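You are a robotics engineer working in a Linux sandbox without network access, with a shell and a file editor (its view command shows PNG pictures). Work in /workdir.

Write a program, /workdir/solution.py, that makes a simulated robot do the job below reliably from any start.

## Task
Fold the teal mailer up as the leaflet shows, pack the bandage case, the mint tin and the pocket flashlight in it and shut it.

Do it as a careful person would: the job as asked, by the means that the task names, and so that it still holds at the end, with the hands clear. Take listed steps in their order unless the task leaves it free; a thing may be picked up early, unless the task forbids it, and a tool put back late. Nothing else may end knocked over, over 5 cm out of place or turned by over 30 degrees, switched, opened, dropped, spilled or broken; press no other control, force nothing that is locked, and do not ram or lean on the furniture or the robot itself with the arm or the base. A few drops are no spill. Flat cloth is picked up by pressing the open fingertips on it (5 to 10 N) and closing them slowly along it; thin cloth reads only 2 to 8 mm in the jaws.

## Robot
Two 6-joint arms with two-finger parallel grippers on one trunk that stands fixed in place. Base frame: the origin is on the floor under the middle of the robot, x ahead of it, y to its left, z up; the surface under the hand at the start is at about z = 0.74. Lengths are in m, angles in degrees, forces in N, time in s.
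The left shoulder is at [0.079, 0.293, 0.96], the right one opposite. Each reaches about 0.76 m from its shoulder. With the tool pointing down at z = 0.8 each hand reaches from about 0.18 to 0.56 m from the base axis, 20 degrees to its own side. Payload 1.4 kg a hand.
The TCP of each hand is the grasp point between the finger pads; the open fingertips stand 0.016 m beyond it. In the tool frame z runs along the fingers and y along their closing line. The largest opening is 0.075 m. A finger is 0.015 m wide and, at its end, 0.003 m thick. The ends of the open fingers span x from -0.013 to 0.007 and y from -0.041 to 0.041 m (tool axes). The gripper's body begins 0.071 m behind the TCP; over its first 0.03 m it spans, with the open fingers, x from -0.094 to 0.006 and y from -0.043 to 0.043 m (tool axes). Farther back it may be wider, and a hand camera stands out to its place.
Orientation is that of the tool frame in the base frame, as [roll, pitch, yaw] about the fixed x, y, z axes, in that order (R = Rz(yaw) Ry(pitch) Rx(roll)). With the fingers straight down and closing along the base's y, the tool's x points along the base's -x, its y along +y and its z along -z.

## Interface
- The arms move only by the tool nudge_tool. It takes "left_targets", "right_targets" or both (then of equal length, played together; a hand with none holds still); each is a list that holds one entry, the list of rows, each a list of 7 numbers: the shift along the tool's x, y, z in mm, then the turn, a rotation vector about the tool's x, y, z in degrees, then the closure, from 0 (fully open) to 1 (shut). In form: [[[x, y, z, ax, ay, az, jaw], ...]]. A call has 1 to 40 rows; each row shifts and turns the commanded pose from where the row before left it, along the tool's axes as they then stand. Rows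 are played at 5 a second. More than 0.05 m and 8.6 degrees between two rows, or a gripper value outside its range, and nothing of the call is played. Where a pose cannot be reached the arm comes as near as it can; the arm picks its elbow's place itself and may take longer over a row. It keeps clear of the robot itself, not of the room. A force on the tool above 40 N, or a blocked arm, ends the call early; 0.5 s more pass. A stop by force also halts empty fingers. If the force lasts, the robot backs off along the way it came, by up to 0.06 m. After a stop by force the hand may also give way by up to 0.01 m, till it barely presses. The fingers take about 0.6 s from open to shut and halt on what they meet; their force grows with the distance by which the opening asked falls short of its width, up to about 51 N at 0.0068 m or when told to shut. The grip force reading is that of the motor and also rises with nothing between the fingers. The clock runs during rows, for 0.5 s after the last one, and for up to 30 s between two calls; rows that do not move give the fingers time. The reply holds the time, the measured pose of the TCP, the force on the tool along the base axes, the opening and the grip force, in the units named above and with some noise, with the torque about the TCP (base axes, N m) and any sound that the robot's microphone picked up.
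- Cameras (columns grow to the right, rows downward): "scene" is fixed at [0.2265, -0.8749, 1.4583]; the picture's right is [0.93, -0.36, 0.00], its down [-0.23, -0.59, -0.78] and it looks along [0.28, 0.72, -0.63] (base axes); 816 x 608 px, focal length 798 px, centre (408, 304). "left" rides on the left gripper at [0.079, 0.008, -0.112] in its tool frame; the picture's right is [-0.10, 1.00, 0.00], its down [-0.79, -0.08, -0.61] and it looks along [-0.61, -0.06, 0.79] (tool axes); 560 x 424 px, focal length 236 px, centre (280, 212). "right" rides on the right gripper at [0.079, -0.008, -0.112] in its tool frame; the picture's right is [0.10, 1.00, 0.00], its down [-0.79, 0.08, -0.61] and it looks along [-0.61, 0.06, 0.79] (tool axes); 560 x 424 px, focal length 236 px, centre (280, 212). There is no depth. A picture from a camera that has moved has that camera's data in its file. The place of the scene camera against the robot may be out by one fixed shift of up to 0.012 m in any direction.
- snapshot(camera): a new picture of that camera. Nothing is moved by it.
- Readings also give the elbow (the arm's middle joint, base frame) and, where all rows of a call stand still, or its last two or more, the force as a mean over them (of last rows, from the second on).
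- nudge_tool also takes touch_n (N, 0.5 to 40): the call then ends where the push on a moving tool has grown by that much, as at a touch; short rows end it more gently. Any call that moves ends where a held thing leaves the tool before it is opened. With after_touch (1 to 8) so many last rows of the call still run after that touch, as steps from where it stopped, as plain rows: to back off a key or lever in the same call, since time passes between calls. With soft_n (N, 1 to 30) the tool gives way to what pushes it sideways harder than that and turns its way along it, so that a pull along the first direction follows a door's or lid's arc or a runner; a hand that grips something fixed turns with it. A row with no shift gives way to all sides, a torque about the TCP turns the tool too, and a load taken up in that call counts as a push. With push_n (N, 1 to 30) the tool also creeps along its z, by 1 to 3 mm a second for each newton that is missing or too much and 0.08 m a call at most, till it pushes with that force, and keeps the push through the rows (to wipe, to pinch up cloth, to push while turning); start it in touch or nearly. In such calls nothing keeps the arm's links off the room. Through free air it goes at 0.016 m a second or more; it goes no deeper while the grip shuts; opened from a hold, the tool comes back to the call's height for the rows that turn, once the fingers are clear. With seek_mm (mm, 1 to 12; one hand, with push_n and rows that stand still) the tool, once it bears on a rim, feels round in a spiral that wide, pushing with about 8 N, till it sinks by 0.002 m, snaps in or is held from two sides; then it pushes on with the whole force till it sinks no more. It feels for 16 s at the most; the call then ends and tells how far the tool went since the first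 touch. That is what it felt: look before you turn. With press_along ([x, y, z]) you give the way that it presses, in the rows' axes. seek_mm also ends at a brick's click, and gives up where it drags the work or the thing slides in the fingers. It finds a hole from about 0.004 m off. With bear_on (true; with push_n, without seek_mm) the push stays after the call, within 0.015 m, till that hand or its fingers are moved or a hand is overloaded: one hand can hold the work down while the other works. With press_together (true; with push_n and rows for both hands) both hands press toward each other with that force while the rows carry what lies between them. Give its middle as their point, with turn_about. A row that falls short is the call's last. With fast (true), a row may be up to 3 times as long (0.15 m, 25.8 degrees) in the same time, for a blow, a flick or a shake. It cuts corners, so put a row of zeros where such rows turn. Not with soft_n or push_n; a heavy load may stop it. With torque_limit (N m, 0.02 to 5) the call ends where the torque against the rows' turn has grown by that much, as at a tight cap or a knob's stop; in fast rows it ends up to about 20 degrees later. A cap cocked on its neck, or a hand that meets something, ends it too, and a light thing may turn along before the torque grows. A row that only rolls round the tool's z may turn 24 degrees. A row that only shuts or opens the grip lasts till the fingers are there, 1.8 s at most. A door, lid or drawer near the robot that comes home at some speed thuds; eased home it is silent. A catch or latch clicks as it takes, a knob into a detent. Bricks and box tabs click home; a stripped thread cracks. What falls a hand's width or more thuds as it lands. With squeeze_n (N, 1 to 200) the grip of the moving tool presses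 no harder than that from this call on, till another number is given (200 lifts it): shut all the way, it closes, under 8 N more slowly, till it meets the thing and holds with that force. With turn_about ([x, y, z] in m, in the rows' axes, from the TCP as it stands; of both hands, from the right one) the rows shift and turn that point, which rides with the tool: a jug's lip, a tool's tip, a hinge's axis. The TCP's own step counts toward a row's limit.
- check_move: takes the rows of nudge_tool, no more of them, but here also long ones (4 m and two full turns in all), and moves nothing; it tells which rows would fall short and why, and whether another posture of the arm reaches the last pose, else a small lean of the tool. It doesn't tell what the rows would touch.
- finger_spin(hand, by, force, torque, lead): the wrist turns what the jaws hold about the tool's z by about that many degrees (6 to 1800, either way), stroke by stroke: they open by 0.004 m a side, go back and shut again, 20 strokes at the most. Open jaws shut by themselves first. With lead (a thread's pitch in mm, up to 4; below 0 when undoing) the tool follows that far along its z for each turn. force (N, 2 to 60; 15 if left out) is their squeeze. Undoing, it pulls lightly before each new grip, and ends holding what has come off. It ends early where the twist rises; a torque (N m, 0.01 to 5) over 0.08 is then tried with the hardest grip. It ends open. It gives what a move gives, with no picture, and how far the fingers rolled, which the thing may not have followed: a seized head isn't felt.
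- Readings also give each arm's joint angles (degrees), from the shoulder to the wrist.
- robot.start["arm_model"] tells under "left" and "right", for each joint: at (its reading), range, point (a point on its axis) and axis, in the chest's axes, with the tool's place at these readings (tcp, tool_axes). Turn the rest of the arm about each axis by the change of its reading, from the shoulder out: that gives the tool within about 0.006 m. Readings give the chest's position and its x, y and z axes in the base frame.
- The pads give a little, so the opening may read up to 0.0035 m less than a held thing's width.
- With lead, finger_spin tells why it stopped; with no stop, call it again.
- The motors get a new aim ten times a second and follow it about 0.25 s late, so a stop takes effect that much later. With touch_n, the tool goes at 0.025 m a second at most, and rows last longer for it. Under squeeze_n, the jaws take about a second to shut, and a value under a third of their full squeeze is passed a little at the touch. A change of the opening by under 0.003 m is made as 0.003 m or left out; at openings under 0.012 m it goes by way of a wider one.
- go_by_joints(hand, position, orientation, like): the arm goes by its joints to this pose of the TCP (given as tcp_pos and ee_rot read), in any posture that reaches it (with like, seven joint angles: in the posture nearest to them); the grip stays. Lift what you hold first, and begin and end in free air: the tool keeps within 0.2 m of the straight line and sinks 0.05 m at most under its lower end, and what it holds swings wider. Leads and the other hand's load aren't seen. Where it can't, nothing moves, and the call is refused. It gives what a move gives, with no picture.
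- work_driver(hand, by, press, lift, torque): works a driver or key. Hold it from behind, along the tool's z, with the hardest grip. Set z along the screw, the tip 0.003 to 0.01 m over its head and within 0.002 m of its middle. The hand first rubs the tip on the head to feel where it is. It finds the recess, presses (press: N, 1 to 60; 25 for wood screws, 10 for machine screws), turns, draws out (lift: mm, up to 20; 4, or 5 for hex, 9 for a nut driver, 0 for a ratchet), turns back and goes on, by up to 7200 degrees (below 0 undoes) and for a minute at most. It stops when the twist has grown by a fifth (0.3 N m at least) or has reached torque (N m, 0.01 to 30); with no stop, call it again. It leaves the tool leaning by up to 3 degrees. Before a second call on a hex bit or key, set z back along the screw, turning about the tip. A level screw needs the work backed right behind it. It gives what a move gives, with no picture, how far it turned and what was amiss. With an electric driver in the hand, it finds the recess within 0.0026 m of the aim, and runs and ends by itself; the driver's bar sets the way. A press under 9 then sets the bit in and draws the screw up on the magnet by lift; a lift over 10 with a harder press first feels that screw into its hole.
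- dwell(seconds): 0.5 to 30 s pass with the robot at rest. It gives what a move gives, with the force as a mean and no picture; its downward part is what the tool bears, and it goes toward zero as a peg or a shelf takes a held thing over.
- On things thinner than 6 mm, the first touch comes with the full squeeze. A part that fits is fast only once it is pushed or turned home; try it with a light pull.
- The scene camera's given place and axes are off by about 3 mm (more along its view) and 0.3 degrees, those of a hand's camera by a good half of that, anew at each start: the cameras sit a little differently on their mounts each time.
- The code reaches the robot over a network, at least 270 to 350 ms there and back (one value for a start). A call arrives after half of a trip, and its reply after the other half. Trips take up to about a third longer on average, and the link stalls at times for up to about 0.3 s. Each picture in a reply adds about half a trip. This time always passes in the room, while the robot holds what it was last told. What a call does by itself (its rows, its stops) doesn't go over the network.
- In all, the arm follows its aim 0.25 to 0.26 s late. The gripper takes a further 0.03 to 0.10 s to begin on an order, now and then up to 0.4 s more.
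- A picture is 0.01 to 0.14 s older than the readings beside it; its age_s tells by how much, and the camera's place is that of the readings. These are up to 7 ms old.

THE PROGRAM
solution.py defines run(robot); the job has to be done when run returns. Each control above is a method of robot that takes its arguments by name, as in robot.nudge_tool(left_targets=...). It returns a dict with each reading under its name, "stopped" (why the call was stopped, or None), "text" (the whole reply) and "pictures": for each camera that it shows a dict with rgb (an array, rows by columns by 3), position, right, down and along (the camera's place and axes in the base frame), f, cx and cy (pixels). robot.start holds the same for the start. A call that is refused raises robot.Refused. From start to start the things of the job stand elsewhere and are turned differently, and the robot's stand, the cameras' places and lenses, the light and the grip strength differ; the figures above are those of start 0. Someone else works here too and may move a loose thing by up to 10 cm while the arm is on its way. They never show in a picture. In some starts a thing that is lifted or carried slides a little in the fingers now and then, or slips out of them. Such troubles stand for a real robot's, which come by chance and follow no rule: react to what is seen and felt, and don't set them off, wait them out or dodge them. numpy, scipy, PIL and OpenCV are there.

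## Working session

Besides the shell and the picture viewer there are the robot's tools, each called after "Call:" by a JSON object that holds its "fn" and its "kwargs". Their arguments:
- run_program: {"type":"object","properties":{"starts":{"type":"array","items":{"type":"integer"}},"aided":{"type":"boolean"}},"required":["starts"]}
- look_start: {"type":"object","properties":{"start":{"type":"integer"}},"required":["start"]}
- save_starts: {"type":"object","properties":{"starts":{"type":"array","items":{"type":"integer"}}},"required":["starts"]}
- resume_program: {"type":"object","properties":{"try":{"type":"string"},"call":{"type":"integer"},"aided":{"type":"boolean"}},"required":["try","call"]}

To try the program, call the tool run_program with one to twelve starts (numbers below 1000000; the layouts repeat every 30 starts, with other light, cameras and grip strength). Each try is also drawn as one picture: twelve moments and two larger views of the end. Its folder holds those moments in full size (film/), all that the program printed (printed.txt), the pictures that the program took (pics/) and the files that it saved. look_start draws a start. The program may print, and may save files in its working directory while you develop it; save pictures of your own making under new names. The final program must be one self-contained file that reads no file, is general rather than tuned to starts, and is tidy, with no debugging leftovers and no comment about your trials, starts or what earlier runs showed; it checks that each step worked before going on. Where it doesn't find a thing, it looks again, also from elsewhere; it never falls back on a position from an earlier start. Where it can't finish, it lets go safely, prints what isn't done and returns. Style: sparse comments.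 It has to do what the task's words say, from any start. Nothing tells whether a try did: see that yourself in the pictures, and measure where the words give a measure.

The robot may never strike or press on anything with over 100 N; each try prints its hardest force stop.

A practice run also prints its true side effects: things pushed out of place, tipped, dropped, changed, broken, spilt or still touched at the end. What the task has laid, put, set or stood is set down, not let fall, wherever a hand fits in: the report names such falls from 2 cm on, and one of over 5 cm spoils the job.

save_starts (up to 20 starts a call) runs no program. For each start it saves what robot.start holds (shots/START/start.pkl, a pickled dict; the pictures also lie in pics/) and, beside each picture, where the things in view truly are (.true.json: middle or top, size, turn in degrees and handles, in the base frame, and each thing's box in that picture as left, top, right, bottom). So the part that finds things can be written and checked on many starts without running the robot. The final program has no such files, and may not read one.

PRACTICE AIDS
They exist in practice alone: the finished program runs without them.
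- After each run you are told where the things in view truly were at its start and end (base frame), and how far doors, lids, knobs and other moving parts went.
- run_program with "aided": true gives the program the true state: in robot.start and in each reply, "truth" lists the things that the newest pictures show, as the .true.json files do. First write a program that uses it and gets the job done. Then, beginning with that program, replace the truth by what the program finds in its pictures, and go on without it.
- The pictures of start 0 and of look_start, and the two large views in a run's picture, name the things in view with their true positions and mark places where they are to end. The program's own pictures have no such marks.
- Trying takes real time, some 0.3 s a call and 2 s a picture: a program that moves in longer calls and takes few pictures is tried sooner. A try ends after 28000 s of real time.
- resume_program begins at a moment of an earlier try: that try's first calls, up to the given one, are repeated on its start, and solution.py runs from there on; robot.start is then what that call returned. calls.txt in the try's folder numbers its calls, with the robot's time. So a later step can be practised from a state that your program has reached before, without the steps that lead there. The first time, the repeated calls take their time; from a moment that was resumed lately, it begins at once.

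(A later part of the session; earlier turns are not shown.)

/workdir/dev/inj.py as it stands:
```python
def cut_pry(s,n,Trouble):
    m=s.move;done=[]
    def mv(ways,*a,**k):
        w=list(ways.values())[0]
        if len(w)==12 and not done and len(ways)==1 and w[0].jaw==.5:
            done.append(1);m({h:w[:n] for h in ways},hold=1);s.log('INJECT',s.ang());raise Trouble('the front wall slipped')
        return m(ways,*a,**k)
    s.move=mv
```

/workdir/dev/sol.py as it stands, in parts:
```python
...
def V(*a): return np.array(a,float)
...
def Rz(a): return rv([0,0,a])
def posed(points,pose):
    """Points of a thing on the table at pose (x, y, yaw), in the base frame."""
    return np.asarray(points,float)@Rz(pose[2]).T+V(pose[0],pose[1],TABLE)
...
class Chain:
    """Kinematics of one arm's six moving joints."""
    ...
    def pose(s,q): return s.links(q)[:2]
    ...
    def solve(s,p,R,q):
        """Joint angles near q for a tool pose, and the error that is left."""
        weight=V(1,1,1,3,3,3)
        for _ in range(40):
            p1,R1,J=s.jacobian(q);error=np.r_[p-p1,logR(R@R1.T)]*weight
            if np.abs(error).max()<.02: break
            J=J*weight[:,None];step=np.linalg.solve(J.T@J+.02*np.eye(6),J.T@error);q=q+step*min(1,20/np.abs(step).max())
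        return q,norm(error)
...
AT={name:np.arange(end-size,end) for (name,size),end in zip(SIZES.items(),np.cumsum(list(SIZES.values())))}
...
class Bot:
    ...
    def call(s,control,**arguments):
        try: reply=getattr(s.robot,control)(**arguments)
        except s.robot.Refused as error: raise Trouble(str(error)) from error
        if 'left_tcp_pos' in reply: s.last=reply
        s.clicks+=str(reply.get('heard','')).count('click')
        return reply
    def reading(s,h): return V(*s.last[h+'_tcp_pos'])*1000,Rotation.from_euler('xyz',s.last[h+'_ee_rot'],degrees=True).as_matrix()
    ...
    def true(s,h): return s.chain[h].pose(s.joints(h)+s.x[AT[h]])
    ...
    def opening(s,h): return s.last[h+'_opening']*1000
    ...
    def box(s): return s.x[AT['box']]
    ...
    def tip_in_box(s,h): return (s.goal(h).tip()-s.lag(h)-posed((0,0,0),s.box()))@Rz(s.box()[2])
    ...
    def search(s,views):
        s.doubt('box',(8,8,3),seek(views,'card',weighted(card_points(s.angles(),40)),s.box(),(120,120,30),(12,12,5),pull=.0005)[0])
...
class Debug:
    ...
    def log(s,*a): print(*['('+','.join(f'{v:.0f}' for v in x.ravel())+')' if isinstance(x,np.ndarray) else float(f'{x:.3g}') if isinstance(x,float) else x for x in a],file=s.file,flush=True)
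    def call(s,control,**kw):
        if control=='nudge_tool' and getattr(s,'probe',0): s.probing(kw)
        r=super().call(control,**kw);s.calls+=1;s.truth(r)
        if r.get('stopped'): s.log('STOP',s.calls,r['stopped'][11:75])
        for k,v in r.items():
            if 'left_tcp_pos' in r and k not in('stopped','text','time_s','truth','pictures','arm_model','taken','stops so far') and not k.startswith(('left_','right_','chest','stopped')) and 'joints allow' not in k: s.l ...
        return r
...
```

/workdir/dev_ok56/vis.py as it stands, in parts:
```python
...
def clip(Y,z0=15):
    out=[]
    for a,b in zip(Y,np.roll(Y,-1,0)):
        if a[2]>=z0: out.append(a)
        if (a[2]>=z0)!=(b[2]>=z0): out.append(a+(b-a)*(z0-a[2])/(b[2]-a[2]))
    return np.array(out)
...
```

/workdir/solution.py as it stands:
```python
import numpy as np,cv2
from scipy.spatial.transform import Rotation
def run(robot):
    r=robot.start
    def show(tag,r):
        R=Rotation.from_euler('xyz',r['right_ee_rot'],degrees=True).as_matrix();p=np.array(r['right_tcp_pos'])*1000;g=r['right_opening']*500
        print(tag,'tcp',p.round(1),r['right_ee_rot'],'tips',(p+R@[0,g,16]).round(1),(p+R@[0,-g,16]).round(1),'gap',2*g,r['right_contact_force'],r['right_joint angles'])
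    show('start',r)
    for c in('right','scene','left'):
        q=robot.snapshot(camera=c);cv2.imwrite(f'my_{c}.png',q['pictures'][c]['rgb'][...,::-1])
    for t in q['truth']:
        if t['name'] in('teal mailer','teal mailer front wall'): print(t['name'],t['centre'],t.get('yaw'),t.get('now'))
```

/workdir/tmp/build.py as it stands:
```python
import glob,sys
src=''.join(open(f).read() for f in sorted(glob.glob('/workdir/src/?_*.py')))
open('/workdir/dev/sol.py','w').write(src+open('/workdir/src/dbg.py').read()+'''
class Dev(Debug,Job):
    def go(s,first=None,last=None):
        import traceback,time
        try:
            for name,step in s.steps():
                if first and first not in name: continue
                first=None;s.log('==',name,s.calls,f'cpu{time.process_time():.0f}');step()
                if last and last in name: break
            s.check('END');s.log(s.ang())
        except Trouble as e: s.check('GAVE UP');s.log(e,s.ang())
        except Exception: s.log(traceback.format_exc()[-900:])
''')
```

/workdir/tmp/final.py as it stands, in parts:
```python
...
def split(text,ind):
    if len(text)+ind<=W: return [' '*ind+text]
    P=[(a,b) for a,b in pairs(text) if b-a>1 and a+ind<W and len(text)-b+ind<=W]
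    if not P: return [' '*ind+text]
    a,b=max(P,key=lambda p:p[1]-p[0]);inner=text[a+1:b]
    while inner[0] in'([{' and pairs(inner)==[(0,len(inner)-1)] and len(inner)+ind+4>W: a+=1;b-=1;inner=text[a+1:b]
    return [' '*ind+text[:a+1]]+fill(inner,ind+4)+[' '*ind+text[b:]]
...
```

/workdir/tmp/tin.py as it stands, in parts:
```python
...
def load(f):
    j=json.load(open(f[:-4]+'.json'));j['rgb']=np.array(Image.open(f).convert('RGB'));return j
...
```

View /workdir/tmp/a.png

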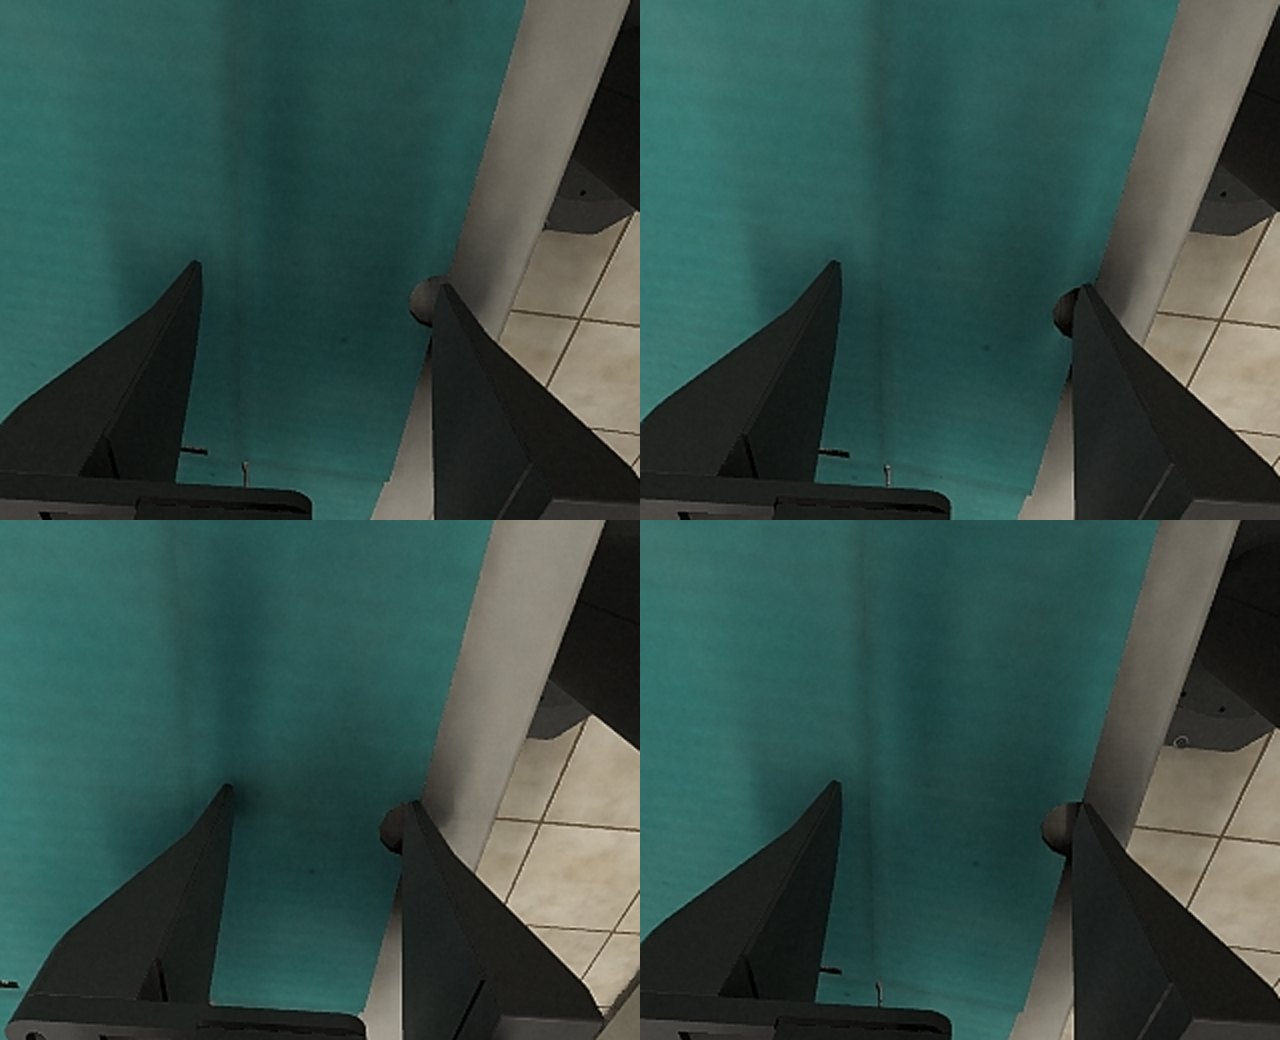

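```bash
cd /workdir; python3 tmp/build.py; python3 - <<'E'
import sys,pickle,glob,re;sys.path.insert(0,'dev')
from sol import *
d=pickle.load(open('runs/140_start156/ck_070.pkl','rb'));ch=d['chain']['right'];x=d['x']
q=V(52.7,49.2,0,85.8,42.8,92,-35.2)[Chain.MOVING];R=Rotation.from_euler('xyz',[-177.1,.6,-92.1],degrees=True).as_matrix()
q=ch.solve(V(332.5,6.3,761.4),R,q)[0];p,R=ch.pose(q+x[AT['right']]);box=V(441-2.5,-2,-91)
for g in(27.5,-27.5): print(((p+R@V(0,g,16))-posed((0,0,0),box))@Rz(box[2]))
for f in sorted(glob.glob('runs/108_*/log.txt')+glob.glob('runs/112_*/log.txt')+glob.glob('runs/135_*/log.txt')):
    t=open(f).read();i=t.find('== fold the front wall');t=t[i:t.find('== shift the blank')]
    out=[]
    for part in t.split('glance')[1:]:
        m=re.search(r'\((\d+),(-?\d+),(-?\d+)\)',part);xs=re.findall(r'  pry [\d.]+ ([\d.]+) \((-?\d+),',part)
        if xs:
            sg=-1 if int(m[2])>15 else 1;out.append(f"{'L' if sg<0 else 'R'}{m[1]} x{sg*int(xs[0][1]):+d} n{len(xs)} "+('MISS' if 'missed' in part else 'SLIP' if 'slipped' in part else 'STOP' if 'STOP' in part.split('pried')[0] else 'ok'))
    print(f.split('/')[1][4:],*out,sep=' | ')
E
```

```text
[  -0.73024935 -133.0479226     3.40641309]
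[ -1.51740111 -78.05620064   3.9457723 ]
start106 | L417 x-3 n1 ok
start60 | R434 x-2 n2 ok
start64 | L426 x-2 n2 ok
start66 | R435 x-1 n2 ok
start70
start85 | L421 x-1 n2 ok
start100 | L437 x-2 n2 ok
start61 | L422 x-3 n8 MISS | L422 x-1 n2 SLIP
start67 | R421 x-1 n3 ok
start68 | L421 x-4 n8 MISS | L421 x+1 n2 ok
start71 | R418 x-3 n2 ok
start72 | R425 x-2 n1 ok
start73 | R413 x-2 n1 ok
start74 | R416 x-3 n2 ok
start75 | R420 x+0 n2 ok
start77 | R419 x-1 n2 ok
start78 | R416 x+0 n2 ok
start80 | R442 x-2 n3 ok
start123 | R430 x+0 n2 STOP | R430 x+1 n1 SLIP | R431 x+1 n2 SLIP | R428 x+2 n1 ok
start133 | R414 x-1 n2 ok
start137 | R422 x-1 n2 ok
start140 | R433 x-1 n2 ok
start141 | R417 x-1 n2 ok
start143 | R419 x+0 n2 ok
start146 | R421 x-1 n2 ok
start147 | L419 x+0 n2 ok
start148 | L420 x+2 n2 ok
start149 | L411 x-2 n1 SLIP | L410 x-2 n2 ok
start95 | R420 x-1 n2 ok
start98 | L422 x+2 n2 ok
```

```bash
cd /workdir; cat >> dev/inj.py <<'E'
def watch(s,h='right'):
    import numpy as np,cv2
    m=s.move
    def mv(ways,*a,**k):
        r=m(ways,*a,**k)
        if h in ways and s.true(h)[0][2]<775:
            p,R=s.reading(h);g=s.opening(h)/2;s.log('    read',s.calls,np.round(p,1).tolist(),s.last[h+'_ee_rot'],'gap',2*g,s.last[h+'_contact_force'],'tip',np.round(s.tip_in_box(h),1).tolist())
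            if k.get('squeeze_n')==9: cv2.imwrite(f'my_{s.calls}.png',s.call('snapshot',camera=h)['pictures'][h]['rgb'][...,::-1]);s.log(s.ang())
        return r
    s.move=mv
E
tmp/rx 140_start156 53 "from inj import watch;watch(s);s.pry('right')"
```

```text
(no output)
```

Call:
{"fn": "resume_program", "kwargs": {"try": "140_start156", "call": 53, "aided": true}}

```text
start 156: the program ran to its end; ended at 131 s after 19 calls; force stops 0; side effects: none; picture: runs/145_start156/film.png
truly, at the start (base frame, m): teal mailer middle [0.418, -0.1, 0.741], turned -102.0 degrees; bandage case middle [0.536, 0.272, 0.748], turned 95.0 degrees; teal mailer inside top [0.422, -0.101, 0.743], turned -102.0 degrees; mint tin middle [0.644, 0.124, 0.748], turned 175.0 degrees; pocket flashlight middle [0.492, -0.415, 0.748], turned 37.0 degrees; teal mailer left front ear middle [0.351, 0.045, 0.741], turned to -0.0 degrees (shut 90.0, open 0.0); teal mailer right outer wall middle [0.388, -0.236, 0.741], turned to 0.0 degrees (shut 90.0, open 0.0); teal mailer right wall top middle [0.38, -0.274, 0.741], turned to 0.0 degrees (shut 90.0, open 0.0); teal mailer right front ear middle [0.297, -0.205, 0.741], turned to -0.0 degrees (shut 90.0, open 0.0); teal mailer right inner wall middle [0.372, -0.312, 0.741], turned to 0.0 degrees (shut 90.0, open 0.0); teal mailer left outer wall middle [0.447, 0.035, 0.741], turned to 0.0 degrees (shut 90.0, open 0.0); teal mailer left wall top middle [0.456, 0.073, 0.741], turned to 0.0 degrees (shut 90.0, open 0.0); teal mailer right back ear middle [0.484, -0.246, 0.741], turned to 0.0 degrees (shut 90.0, open 0.0); teal mailer left inner wall middle [0.464, 0.111, 0.741], turned to 0.0 degrees (shut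 90.0, open 0.0); teal mailer front wall middle [0.323, -0.08, 0.741], turned to 0.0 degrees (shut 90.0, open 0.0); teal mailer back wall middle [0.513, -0.121, 0.741], turned to -0.0 degrees (shut 90.0, open 0.0)
truly, at the end (base frame, m): teal mailer middle [0.44, -0.004, 0.742], turned -90.0 degrees; bandage case middle [0.536, 0.272, 0.748], turned 95.0 degrees; teal mailer inside top [0.444, -0.004, 0.743], turned -90.0 degrees; mint tin middle [0.521, 0.388, 0.748], turned -169.0 degrees; pocket flashlight middle [0.492, -0.415, 0.748], turned 37.0 degrees; teal mailer right front ear middle [0.344, -0.131, 0.747], turned to 0.0 degrees (shut 90.0, open 0.0); teal mailer left front ear middle [0.346, 0.124, 0.747], turned to 0.0 degrees (shut 90.0, open 0.0); teal mailer right inner wall middle [0.438, -0.22, 0.742], turned to 0.0 degrees (shut 90.0, open 0.0); teal mailer left inner wall middle [0.442, 0.212, 0.742], turned to 0.0 degrees (shut 90.0, open 0.0); teal mailer right wall top middle [0.438, -0.182, 0.742], turned to 0.1 degrees (shut 90.0, open 0.0); teal mailer left wall top middle [0.441, 0.174, 0.742], turned to 0.1 degrees (shut 90.0, open 0.0); teal mailer right outer wall middle [0.439, -0.143, 0.742], turned to 0.0 degrees (shut 90.0, open 0.0); teal mailer left outer wall middle [0.441, 0.135, 0.742], turned to 0.0 degrees (shut 90.0, open 0.0); teal mailer front wall middle [0.344, -0.003, 0.748], turned to 9.9 degrees (shut 90.0, open 0.0); teal mailer right back ear middle [0.535, -0.132, 0.742], turned to 0.0 degrees (shut 90.0, open 0.0); teal mailer left back ear middle [0.537, 0.123, 0.742], turned to 0.0 degrees (shut 90.0, open 0.0)
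truly, parts that move: teal mailer left front ear turns from 90 (shut) to 0 (open) degrees: -0 at the start, -0 to -0 on the way, 0 at the end; teal mailer right outer wall turns from 90 (shut) to 0 (open) degrees: 0 at the start, 0 to 0 on the way, 0 at the end; teal mailer right wall top turns from 90 (shut) to 0 (open) degrees: 0 at the start, 0 to 0.1 on the way, 0.1 at the end; teal mailer right front ear turns from 90 (shut) to 0 (open) degrees: -0 at the start, -0 to -0 on the way, 0 at the end; teal mailer right inner wall turns from 90 (shut) to 0 (open) degrees: 0 at the start, 0 to 0 on the way, 0 at the end; teal mailer left outer wall turns from 90 (shut) to 0 (open) degrees: 0 at the start, 0 to 0 on the way, 0 at the end; teal mailer left wall top turns from 90 (shut) to 0 (open) degrees: 0 at the start, 0 to 0.1 on the way, 0.1 at the end; teal mailer right back ear turns from 90 (shut) to 0 (open) degrees: 0 at the start, 0 to 0 on the way, 0 at the end
```

```bash
cd /workdir; d=$(ls -d runs/*_start156 | tail -1); cut -c1-190 $d/log.txt; ls $d; cat runs/139_start156/pics/083_right.json | tr -d ' \n'; echo; cat runs/139_start156/pics/060_right.json | tr -d ' \n'; echo; cat $(ls $d/pics/*right.json | head -2) | tr -d ' \n'
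```

```text
    read 54 [344.6, 0.8, 774.1] [-171.6, 0.1, -92.5] gap 74.9 [-0.8, 0.2, 1.3] tip [1.9, -128.2, 12.2]
look 56 glance 0.0% (437,-4,-91)  | T+2,-0,-0
    read 57 [341.2, 2.7, 770.3] [-171.6, 0.3, -92.4] gap 74.9 [0.8, 0.0, 0.4] tip [3.5, -129.6, 5.9]
    read 58 [340.3, 4.6, 769.6] [-171.3, 0.3, -92.1] gap 74.9 [-0.9, -3.2, 1.0] tip [1.8, -130.4, 5.0]
    read 59 [340.3, 3.5, 770.2] [-171.4, 0.1, -92.1] gap 74.9 [-1.2, -1.0, 0.2] tip [2.9, -130.4, 5.7]
    read 60 [341.2, 5.1, 771.3] [-171.3, 0.3, -92.1] gap 74.9 [-1.0, -1.6, -0.3] tip [1.3, -129.5, 6.7]
    read 61 [343.7, 5.2, 764.2] [-171.7, 0.1, -92.3] gap 74.9 [-2.1, -1.9, 6.9] tip [1.2, -127.2, -0.1]
    read 62 [336.5, 7.8, 760.4] [-175.2, 1.2, -92.2] gap 55.4 [0.9, -0.4, 11.7] tip [-1.9, -103.5, -0.2]
| T+2,-0,-0
  pry 0.4 56.4 (-2,-104,-0) | T+2,-0,-0
    read 64 [338.4, 7.8, 760.2] [-175.5, 0.8, -92.1] gap 58.5 [0.0, -1.0, 13.4] tip [-1.8, -95.2, -0.1]
| T+2,-0,-0
  pry 0.52 59.5 (-2,-95,-0) | T+2,-0,-0
    read 66 [351.6, 4.2, 769.8] [158.1, -1.6, -90.9] gap 58.1 [-3.2, -1.2, 15.7] tip [0.3, -49.7, -5.7]
  pried 27 58.1 (-0,-1,2) | T+2,-0,-0 FW=26
look 72 pry 0.0% (437,-4,-91) front=9 | T+3,+0,+1 FW=10
CK 72 END 129s
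calls.txt
ck_072.pkl
film
film.png
log.txt
my_62.png
my_64.png
pics
printed.txt
solution.py
v056_glance.png
v072_pry.png
{"position":[0.3317,-0.0761,0.8875],"right":[-0.9882,-0.0544,-0.1428],"down":[-0.1293,0.7951,0.5924],"along":[0.0814,0.604,-0.7929],"f":235.5,"cx":280.0,"cy":212.0,"age_s":0.026}
{"position":[0.3302,-0.0775,0.8882],"right":[-0.9884,-0.0508,-0.1432],"down":[-0.1269,0.7938,0.5949],"along":[0.0834,0.6062,-0.791],"f":235.5,"cx":280.0,"cy":212.0,"age_s":0.044}
{"position":[0.2567,-0.2609,1.0322],"right":[-0.401,0.9154,-0.0352],"down":[0.7095,0.3346,0.6203],"along":[0.5796,0.2237,-0.7836],"f":235.5,"cx":280.0,"cy":212.0,"age_s":0.033}{"position":[0.3321,-0.0779,0.8858],"right":[-0.9882,-0.053,-0.1439],"down":[-0.1293,0.7928,0.5956],"along":[0.0824,0.6071,-0.7903],"f":235.5,"cx":280.0,"cy":212.0,"age_s":0.045}
```

```bash
cd /workdir; python3 - <<'E'
import cv2,numpy as np
ims=[cv2.imread(p) for p in('runs/145_start156/my_62.png','runs/145_start156/my_64.png','runs/144_start156/my_right.png')]
f=lambda im:cv2.resize(im[150:240,220:360],None,fx=4,fy=4,interpolation=cv2.INTER_CUBIC)
cv2.imwrite('tmp/a.png',np.clip(np.hstack([f(i) for i in ims])*1.7,0,255).astype(np.uint8))
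E
grep -n "notch\|NOTCH" src/*.py | cut -c1-260; sed -n 1,60p src/a_geo.py | cut -c1-220
```

```text
src/d_fold.py:82:        """One fingertip holds the base down; the other, in the notch, grips the front wall's edge and turns it up."""
import re
from contextlib import suppress
import cv2
import numpy as np
from scipy.ndimage import map_coordinates
from scipy.optimize import least_squares
from scipy.spatial.transform import Rotation
HANDS=('left','right');SIDE={'left':-1,'right':1};OTHER={'left':'right','right':'left'}
TABLE=740.;CARD=2.5
def V(*a): return np.array(a,float)
UP=V(0,0,1);DOWN=np.diag([-1.,1,-1])
def norm(v): return np.linalg.norm(v)
def unit(v): return np.asarray(v,float)/norm(v)
def sind(a): return np.sin(np.radians(a))
def cosd(a): return np.cos(np.radians(a))
def ray(a): return V(cosd(a),sind(a))
def heading(v): return np.degrees(np.arctan2(v[1],v[0]))
def wrap(a,period=360): return (a+period/2)%period-period/2
def rv(v): return cv2.Rodrigues(np.radians(np.asarray(v,float)))[0]
def logR(R): return np.degrees(Rotation.from_matrix(R).as_rotvec())
def Rz(a): return rv([0,0,a])
def posed(points,pose):
    """Points of a thing on the table at pose (x, y, yaw), in the base frame."""
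    return np.asarray(points,float)@Rz(pose[2]).T+V(pose[0],pose[1],TABLE)
def grid(*axes): return np.stack(np.meshgrid(*axes,indexing='ij'),-1).reshape(-1,len(axes))
def border(polygon,step):
    """Points along a closed polygon and its direction at each."""
    points,tangents=[],[];polygon=np.asarray(polygon,float)
    for a,b in zip(polygon,np.roll(polygon,-1,0)):
        n=max(1,round(norm(b-a)/step));points+=[a+(b-a)*(i+.5)/n for i in range(n)];tangents+=[unit(b-a)]*n
    return np.array(points),np.array(tangents)
def rectangle(x,y,z=0): return np.array([(-x,-y,z),(x,-y,z),(x,y,z),(-x,y,z)],float)
class Chain:
    """Kinematics of one arm's six moving joints."""
    MOVING=[0,1,3,4,5,6]
    def __init__(s,model,chest):
        s.at=np.array(model['at'])[s.MOVING];s.range=np.array(model['range'])[s.MOVING]
        s.axes=np.array([unit(model['axis'][i]) for i in s.MOVING]);s.points=np.array(model['point'])[s.MOVING]*1000+chest
        s.p0=np.array(model['tcp'])*1000+chest;s.R0=Rotation.from_matrix(np.array(model['tool_axes']).T).as_matrix()
    def links(s,q):
        R,t,axes,points=np.eye(3),np.zeros(3),[],[]
        for axis,point,turn in zip(s.axes,s.points,q-s.at):
            axes.append(R@axis);points.append(R@point+t);Q=rv(axis*turn);t=t+R@(point-Q@point);R=R@Q
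        return R@s.p0+t,R@s.R0,np.array(axes),np.array(points)
    def pose(s,q): return s.links(q)[:2]
    def jacobian(s,q):
        p,R,axes,points=s.links(q)
        return p,R,np.vstack([np.cross(axes,p-points).T*np.pi/180,axes.T])
    def solve(s,p,R,q):
        """Joint angles near q for a tool pose, and the error that is left."""
        weight=V(1,1,1,3,3,3)
        for _ in range(40):
            p1,R1,J=s.jacobian(q);error=np.r_[p-p1,logR(R@R1.T)]*weight
            if np.abs(error).max()<.02: break
            J=J*weight[:,None];step=np.linalg.solve(J.T@J+.02*np.eye(6),J.T@error);q=q+step*min(1,20/np.abs(step).max())
        return q,norm(error)
    def nearest(s,p,R,q):
        """As solve, but off the joints' limits and a straight elbow, at the cost of the tool's tilt."""
        def error(q): p1,R1=s.pose(q);return np.r_[p-p1,logR(R@R1.T)/2]
        low,high=s.range[:,0]+V(2,2,26,2,2,2),s.range[:,1]-2;free=s.solve(p,R,q)[0]
```

View /workdir/tmp/a.png

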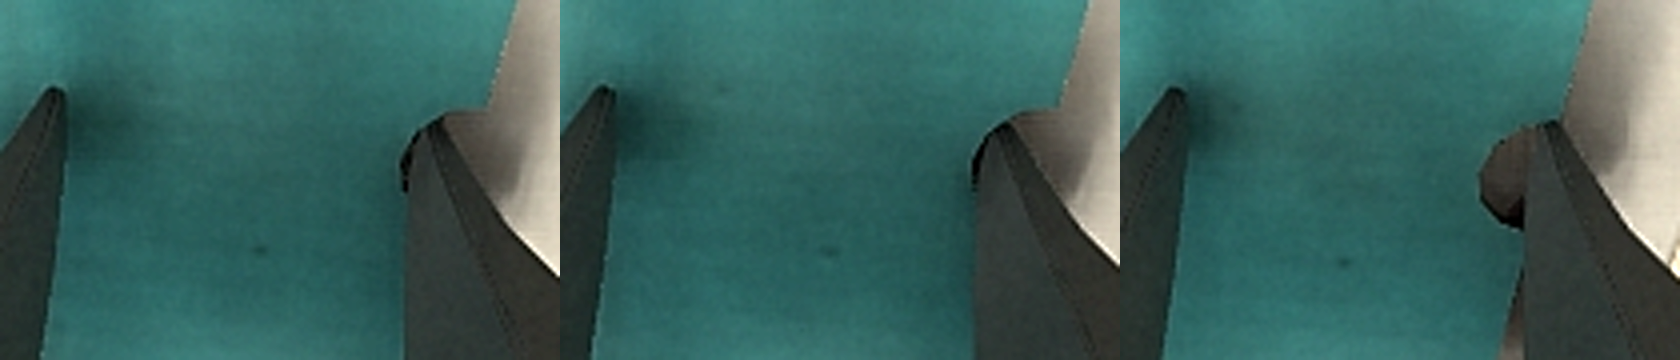

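```bash
cd /workdir && cp tmp/final_139.py solution.py && python3 -c "import solution" && wc -l solution.py src/*.py
```

```text
  2217 solution.py
   110 src/a_geo.py
   126 src/b_vis.py
   191 src/c_bot.py
   312 src/d_fold.py
    71 src/dbg.py
   142 src/e_items.py
   128 src/f_job.py
  3297 total
```

```bash
cd /workdir && grep -n "def " src/d_fold.py src/f_job.py src/c_bot.py
```

```text
src/d_fold.py:2:def lean(forward=0,inward=0):
src/d_fold.py:5:def turned(a): return V(-sind(a),cosd(a),0)
src/d_fold.py:6:def on_tuck(lid,tuck,off=0): return lid_corner(lid)+44*swung(lid+tuck)+(CARD/2+off)*swung(lid+tuck-90)
src/d_fold.py:9:    def __init__(s,bot,h,name,crease,outward,length,plate,skew,stiffness):
src/d_fold.py:12:    def at(s,r,z,F=(0,0),tilt=.22,jaw=0,swing=0):
src/d_fold.py:14:    def finger(s):
src/d_fold.py:19:    def park(s,*hands):
src/d_fold.py:26:    def back_off(s,h):
src/d_fold.py:30:    def hold(s,h,x,y,force,plate=20,forward=5,inward=25):
src/d_fold.py:31:        def over(z,F=0): return s.at(h,(x,y,CARD+z),lean(forward,inward),turned(plate),F=-F*UP)
src/d_fold.py:33:    def release(s,h,up=90):
src/d_fold.py:35:    def work(s,h,way,**options):
src/d_fold.py:44:    def follow(s,h,way,tolerance=7,limit=22,**options):
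src/d_fold.py:55:    def lift(s,flap,top=65,thrust=(6,6,4.5,2.7,2.7,2.7),rock=0):
src/d_fold.py:58:        def on_edge(a): return P(*(ray(a)*(L-2)-V(0,1)),ray(a+90)*(flap.stiffness+.5)*min(a/12,1)-ray(a)*np.interp(a,(0,15,30,50,65,80),thrust),.22-rock*max(0,a-10)/70)
src/d_fold.py:68:    def sweep(s,flap,rest,flat,press,swing=0,seconds=1):
src/d_fold.py:71:        def under(u,load=1):
src/d_fold.py:74:        def over(a,f=1): return P(*(ray(a)*r+V(0,(a-90)/45*CARD)),ray(a+90)*f*k*(1.1+a/250),.45-max(0,a-90)/300,.45,swing*np.clip((a-90)/45,0,1))
src/d_fold.py:75:        def outside(z,gap=8): return P(L*cosd(rest)+gap,z,tilt=.45,jaw=.45)
src/d_fold.py:81:    def pry(s,h):
src/d_fold.py:83:        def P(wall,tilt,gap,F=0,share=1,out=(0,0),jaw=None):
src/d_fold.py:87:        def near(*out,F=0): return P(0,-6,75,F,out=out)
src/d_fold.py:91:        def rocked(u,gap): return P(0,8*u-6,gap,8+8*min(1,2*u),max(0,1-u))
src/d_fold.py:100:    def fold_front(s):
src/d_fold.py:106:    def fold_back_ear(s,h):
src/d_fold.py:110:    def fold_front_ear(s,h):
src/d_fold.py:113:        def P(b,v=50,jaw=1,wall=None):
src/d_fold.py:115:            def along(b): return V(cosd(b),0,0)+inward*sind(b)
src/d_fold.py:125:    def curl_side(s,h):
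src/d_fold.py:129:    def on_ear(s,h,wall,lag,ear,jaw=1,out=0,F=(0,0,0)):
src/d_fold.py:133:    def take_ear(s,h,lag):
src/d_fold.py:134:        def P(jaw,out=0,lag=lag): return s.on_ear(h,s.angle('back'),lag,s.angle(h+' back ear'),jaw,out)
src/d_fold.py:138:    def leave_ear(s,h):
src/d_fold.py:141:    def swing_back(s,h,lag,top,ear):
src/d_fold.py:145:    def slide(s,target,grips):
src/d_fold.py:150:    def raise_back(s):
src/d_fold.py:157:    def turn_ear_in(s,h):
src/d_fold.py:161:    def hold_back(s,wall):
src/d_fold.py:163:    def roll_way(s,h):
src/d_fold.py:166:        def P(p,tilt,gap,F=(0,0)): return s.at(h,(p[0],18,p[1]),(-sind(tilt)*cosd(40),sind(40),-cosd(tilt)*cosd(40)),(0,1,0),1-gap/75,(-1,0,0),(F[0],0,F[1]))
src/d_fold.py:167:        def between(p,q,F): return P(p,-heading(q-p),norm(q-p),F)
src/d_fold.py:168:        def face(a,bend,r): return V(103.2,CARD/2)+76*ray(a)+r*ray(a+bend)-3*ray(a+bend+90)
src/d_fold.py:176:    def roll_side(s,h):
src/d_fold.py:181:    def on_roll(s,h,gap,F=0): return s.at(h,(100,-36,79+2*(F==0)),lean(40),(0,1,0),1-gap/75,F=-F*UP,depth=-71)
src/d_fold.py:182:    def seat(s,h):
src/d_fold.py:184:        def P(gap,F=0): return s.on_roll(h,gap,F)
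src/d_fold.py:185:        def bear(gap,F,hold):
src/d_fold.py:189:        def press(gap,reading,hold):
src/d_fold.py:204:    def leave_wall(s,h):
src/d_fold.py:207:    def close_side(s,h):
src/d_fold.py:222:    def close_sides(s):
src/d_fold.py:226:    def on_wall(s,h,jaw=1,up=0,F=(0,0,0)): return s.at(h,(100,-27,56+up),lean(42),(0,1,0),jaw,F=F)
src/d_fold.py:227:    def take_wall(s,h):
src/d_fold.py:231:    def carry(s,h,target):
src/d_fold.py:237:    def lid_angle(s): return s.angle('lid')+s.angle('back')-90
src/d_fold.py:238:    def wing_way(s,h):
src/d_fold.py:241:        def P(x,y,gap,F=(0,0),z=125): return s.at(h,(x,y,z),(-cosd(20),0,-sind(20)),UP,1-gap/75,(0,-1,0),(*F,0))
src/d_fold.py:242:        def behind(b):
src/d_fold.py:248:    def fold_wing(s,h):
src/d_fold.py:254:    def backed(s,h,step):
src/d_fold.py:257:        def P(x,gap,z,F=0): return s.at(g,(x,67.5+gap,z),lean(0,45),F=-F*UP)
src/d_fold.py:263:    def crease_tuck(s,h):
src/d_fold.py:265:        def P(lid,tuck,jaw=1,out=0,tilt=None,load=0,finger=None):
src/d_fold.py:268:        def near(out): return P(s.lid_angle(),s.angle('tuck'),.3,out,max(30,s.lid_angle()+s.angle('tuck')))
src/d_fold.py:275:        def push(tuck,load=1,jaw=.45,out=0): return P(4,tuck,jaw,out,84,load,UP)
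src/d_fold.py:279:    def on_lid(s,h,p,tilt,gap,F=(0,0),finger=-1): return s.at(h,(10,*p),lean(tilt),(-1,0,0),1-gap/75,(0,finger,0),(0,*F))
src/d_fold.py:280:    def take_lid(s,h):
src/d_fold.py:282:        def P(lid,tuck,gap=75,load=0,off=0):
src/d_fold.py:285:        def above(off): return P(s.lid_angle(),s.angle('tuck'),off=off)
src/d_fold.py:291:    def come_over(s,h,goal):
src/d_fold.py:293:    def at_lid(s,h,lid,F=0,tilt=14,gap=75,r=95,up=0): return s.on_lid(h,HINGE+r*swung(lid-1)+V(0,up),tilt,gap,(0,-F),1)
src/d_fold.py:294:    def tuck_in(s,h):
src/d_fold.py:302:    def shut_lid(s,h):
src/d_fold.py:310:    def glance(s,h,*creases):
src/f_job.py:7:    def survey(s):
src/f_job.py:19:    def locate_leaflet(s):
src/f_job.py:24:    def choose_poses(s):
src/f_job.py:26:        def best(poses,ideal,shape):
src/f_job.py:30:    def route(s,start,target):
src/f_job.py:33:        def cost(route):
src/f_job.py:38:    def press_point(s,h,tip,F=(0,0,0)):
src/f_job.py:41:    def stroke(s,route):
src/f_job.py:45:        def margin(pair):
src/f_job.py:55:    def drag(s,target,tolerance=(7,9,3)):
src/f_job.py:61:    def busy(s):
src/f_job.py:67:    def in_the_way(s,item,busy):
src/f_job.py:69:    def withdraw(s):
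src/f_job.py:73:    def achieve(s,what,step,done,creases=(),tries=3):
src/f_job.py:82:    def clear_table(s):
src/f_job.py:85:            def step():
src/f_job.py:89:    def fold_at(s,pose,creases,step,least,watch=(),tries=4):
src/f_job.py:90:        def placed_step(): s.drag(pose,(12,14,5) if pose is s.front_pose else (22,22,7));step()
src/f_job.py:92:    def erect(s):
src/f_job.py:94:    def pack_item(s,item):
src/f_job.py:95:        def step():
src/f_job.py:107:    def steps(s):
src/f_job.py:122:def run(robot):
src/c_bot.py:10:    def __init__(s,p,R,jaw,F=(0,0,0),point=(0,0,16)): s.p=V(*p);s.R=R;s.jaw=jaw;s.F=V(*F);s.point=V(*point)
src/c_bot.py:11:    def tip(s): return s.p+s.R@s.point
src/c_bot.py:12:    def toward(s,other,u):
src/c_bot.py:15:    def but(s,shift=(0,0,0),jaw=None,F=None): return Goal(s.p+shift,s.R,s.jaw if jaw is None else jaw,s.F if F is None else F,s.point)
src/c_bot.py:16:    def slack(s): return s.but(F=(0,0,0))
src/c_bot.py:17:def aim(tip,along,plate,jaw=1,finger=None,F=(0,0,0),depth=16):
src/c_bot.py:24:    def __init__(s,pose,q,drag,trim,goal): s.pose,s.q,s.drag,s.trim,s.goal=pose,q,drag,trim,goal
src/c_bot.py:25:    def step_from(s,before):
src/c_bot.py:27:    def part_way(s,before,u):
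src/c_bot.py:31:    def __init__(s,robot):
src/c_bot.py:37:    def call(s,control,**arguments):
src/c_bot.py:43:    def reading(s,h): return V(*s.last[h+'_tcp_pos'])*1000,Rotation.from_euler('xyz',s.last[h+'_ee_rot'],degrees=True).as_matrix()
src/c_bot.py:44:    def joints(s,h): return s.chain[h].solve(*s.reading(h),V(*s.last[h+'_joint angles'])[Chain.MOVING])[0]
src/c_bot.py:45:    def true(s,h): return s.chain[h].pose(s.joints(h)+s.x[AT[h]])
src/c_bot.py:46:    def force(s,h): return V(*s.last.get(h+'_mean force',s.last[h+'_contact_force']))
src/c_bot.py:47:    def opening(s,h): return s.last[h+'_opening']*1000
src/c_bot.py:48:    def goal(s,h): return s.cmd[h].goal
src/c_bot.py:49:    def lag(s,h): p,R=s.true(h);return s.goal(h).tip()-p-R@s.goal(h).point
src/c_bot.py:50:    def box(s): return s.x[AT['box']]
src/c_bot.py:51:    def off(s,target): return V(*(s.box()-target)[:2],wrap(s.box()[2]-target[2]))
src/c_bot.py:52:    def angle(s,crease): return s.x[AT[crease][0]]
src/c_bot.py:53:    def angles(s): return dict(zip(CREASES,s.x[-len(CREASES):]))
src/c_bot.py:54:    def tip_in_box(s,h): return (s.goal(h).tip()-s.lag(h)-posed((0,0,0),s.box()))@Rz(s.box()[2])
src/c_bot.py:55:    def resync(s,h,jaw): s.cmd[h]=Command(s.reading(h),s.joints(h),np.zeros(6),np.zeros(6),Goal(*s.true(h),jaw))
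src/c_bot.py:56:    def doubt(s,name,sigma,value=None):
src/c_bot.py:60:    def at(s,h,point,along=(0,0,-1),plate=(0,1,0),jaw=1,finger=None,F=(0,0,0),depth=16):
src/c_bot.py:64:    def margin(s,h,goal):
src/c_bot.py:68:    def command(s,h,before,goal):
src/c_bot.py:76:    def plan(s,ways,step,turn):
src/c_bot.py:87:    def move(s,ways,step=30,turn=7,hold=0,carrying=False,resumes=5,**options):
src/c_bot.py:90:        def row(a,b): return np.hstack([*b.step_from(a),np.clip(b.goal.jaw,0,1)]).round(5).tolist()
src/c_bot.py:106:    def fell_short(s,h,before,text):
src/c_bot.py:111:    def anchor(s,h):
src/c_bot.py:116:    def settle(s,h,tolerance=1.,tries=2):
src/c_bot.py:121:    def view(s,name):
src/c_bot.py:126:    def camera(s,view,x):
src/c_bot.py:130:    def from_box(s,view,x):
src/c_bot.py:132:    def match(s,view,x,radius):
src/c_bot.py:134:        def angles(x): return dict(zip(CREASES,x[-len(CREASES):]))
src/c_bot.py:137:        def errors(y,X): return ((view.project(X,s.from_box(view,y))[0]-pixels)*normals).sum(1)
src/c_bot.py:143:    def refine(s,views,radii=(16,10,6,4,3,3)):
src/c_bot.py:153:    def card_evidence(s,view):
src/c_bot.py:160:    def stray(s,views):
src/c_bot.py:167:    def scan(s,views,crease):
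src/c_bot.py:170:        def score(choice): return sum((silhouette(view,pose,{**now,**choice},.5)[0]*e).sum()/200 for view,pose,e in seen)
src/c_bot.py:171:        def change(choice): return max(abs(a-now[name]) for name,a in choice.items())
src/c_bot.py:176:    def search(s,views):
src/c_bot.py:178:    def look(s,*cameras,creases=(),search=True):
```

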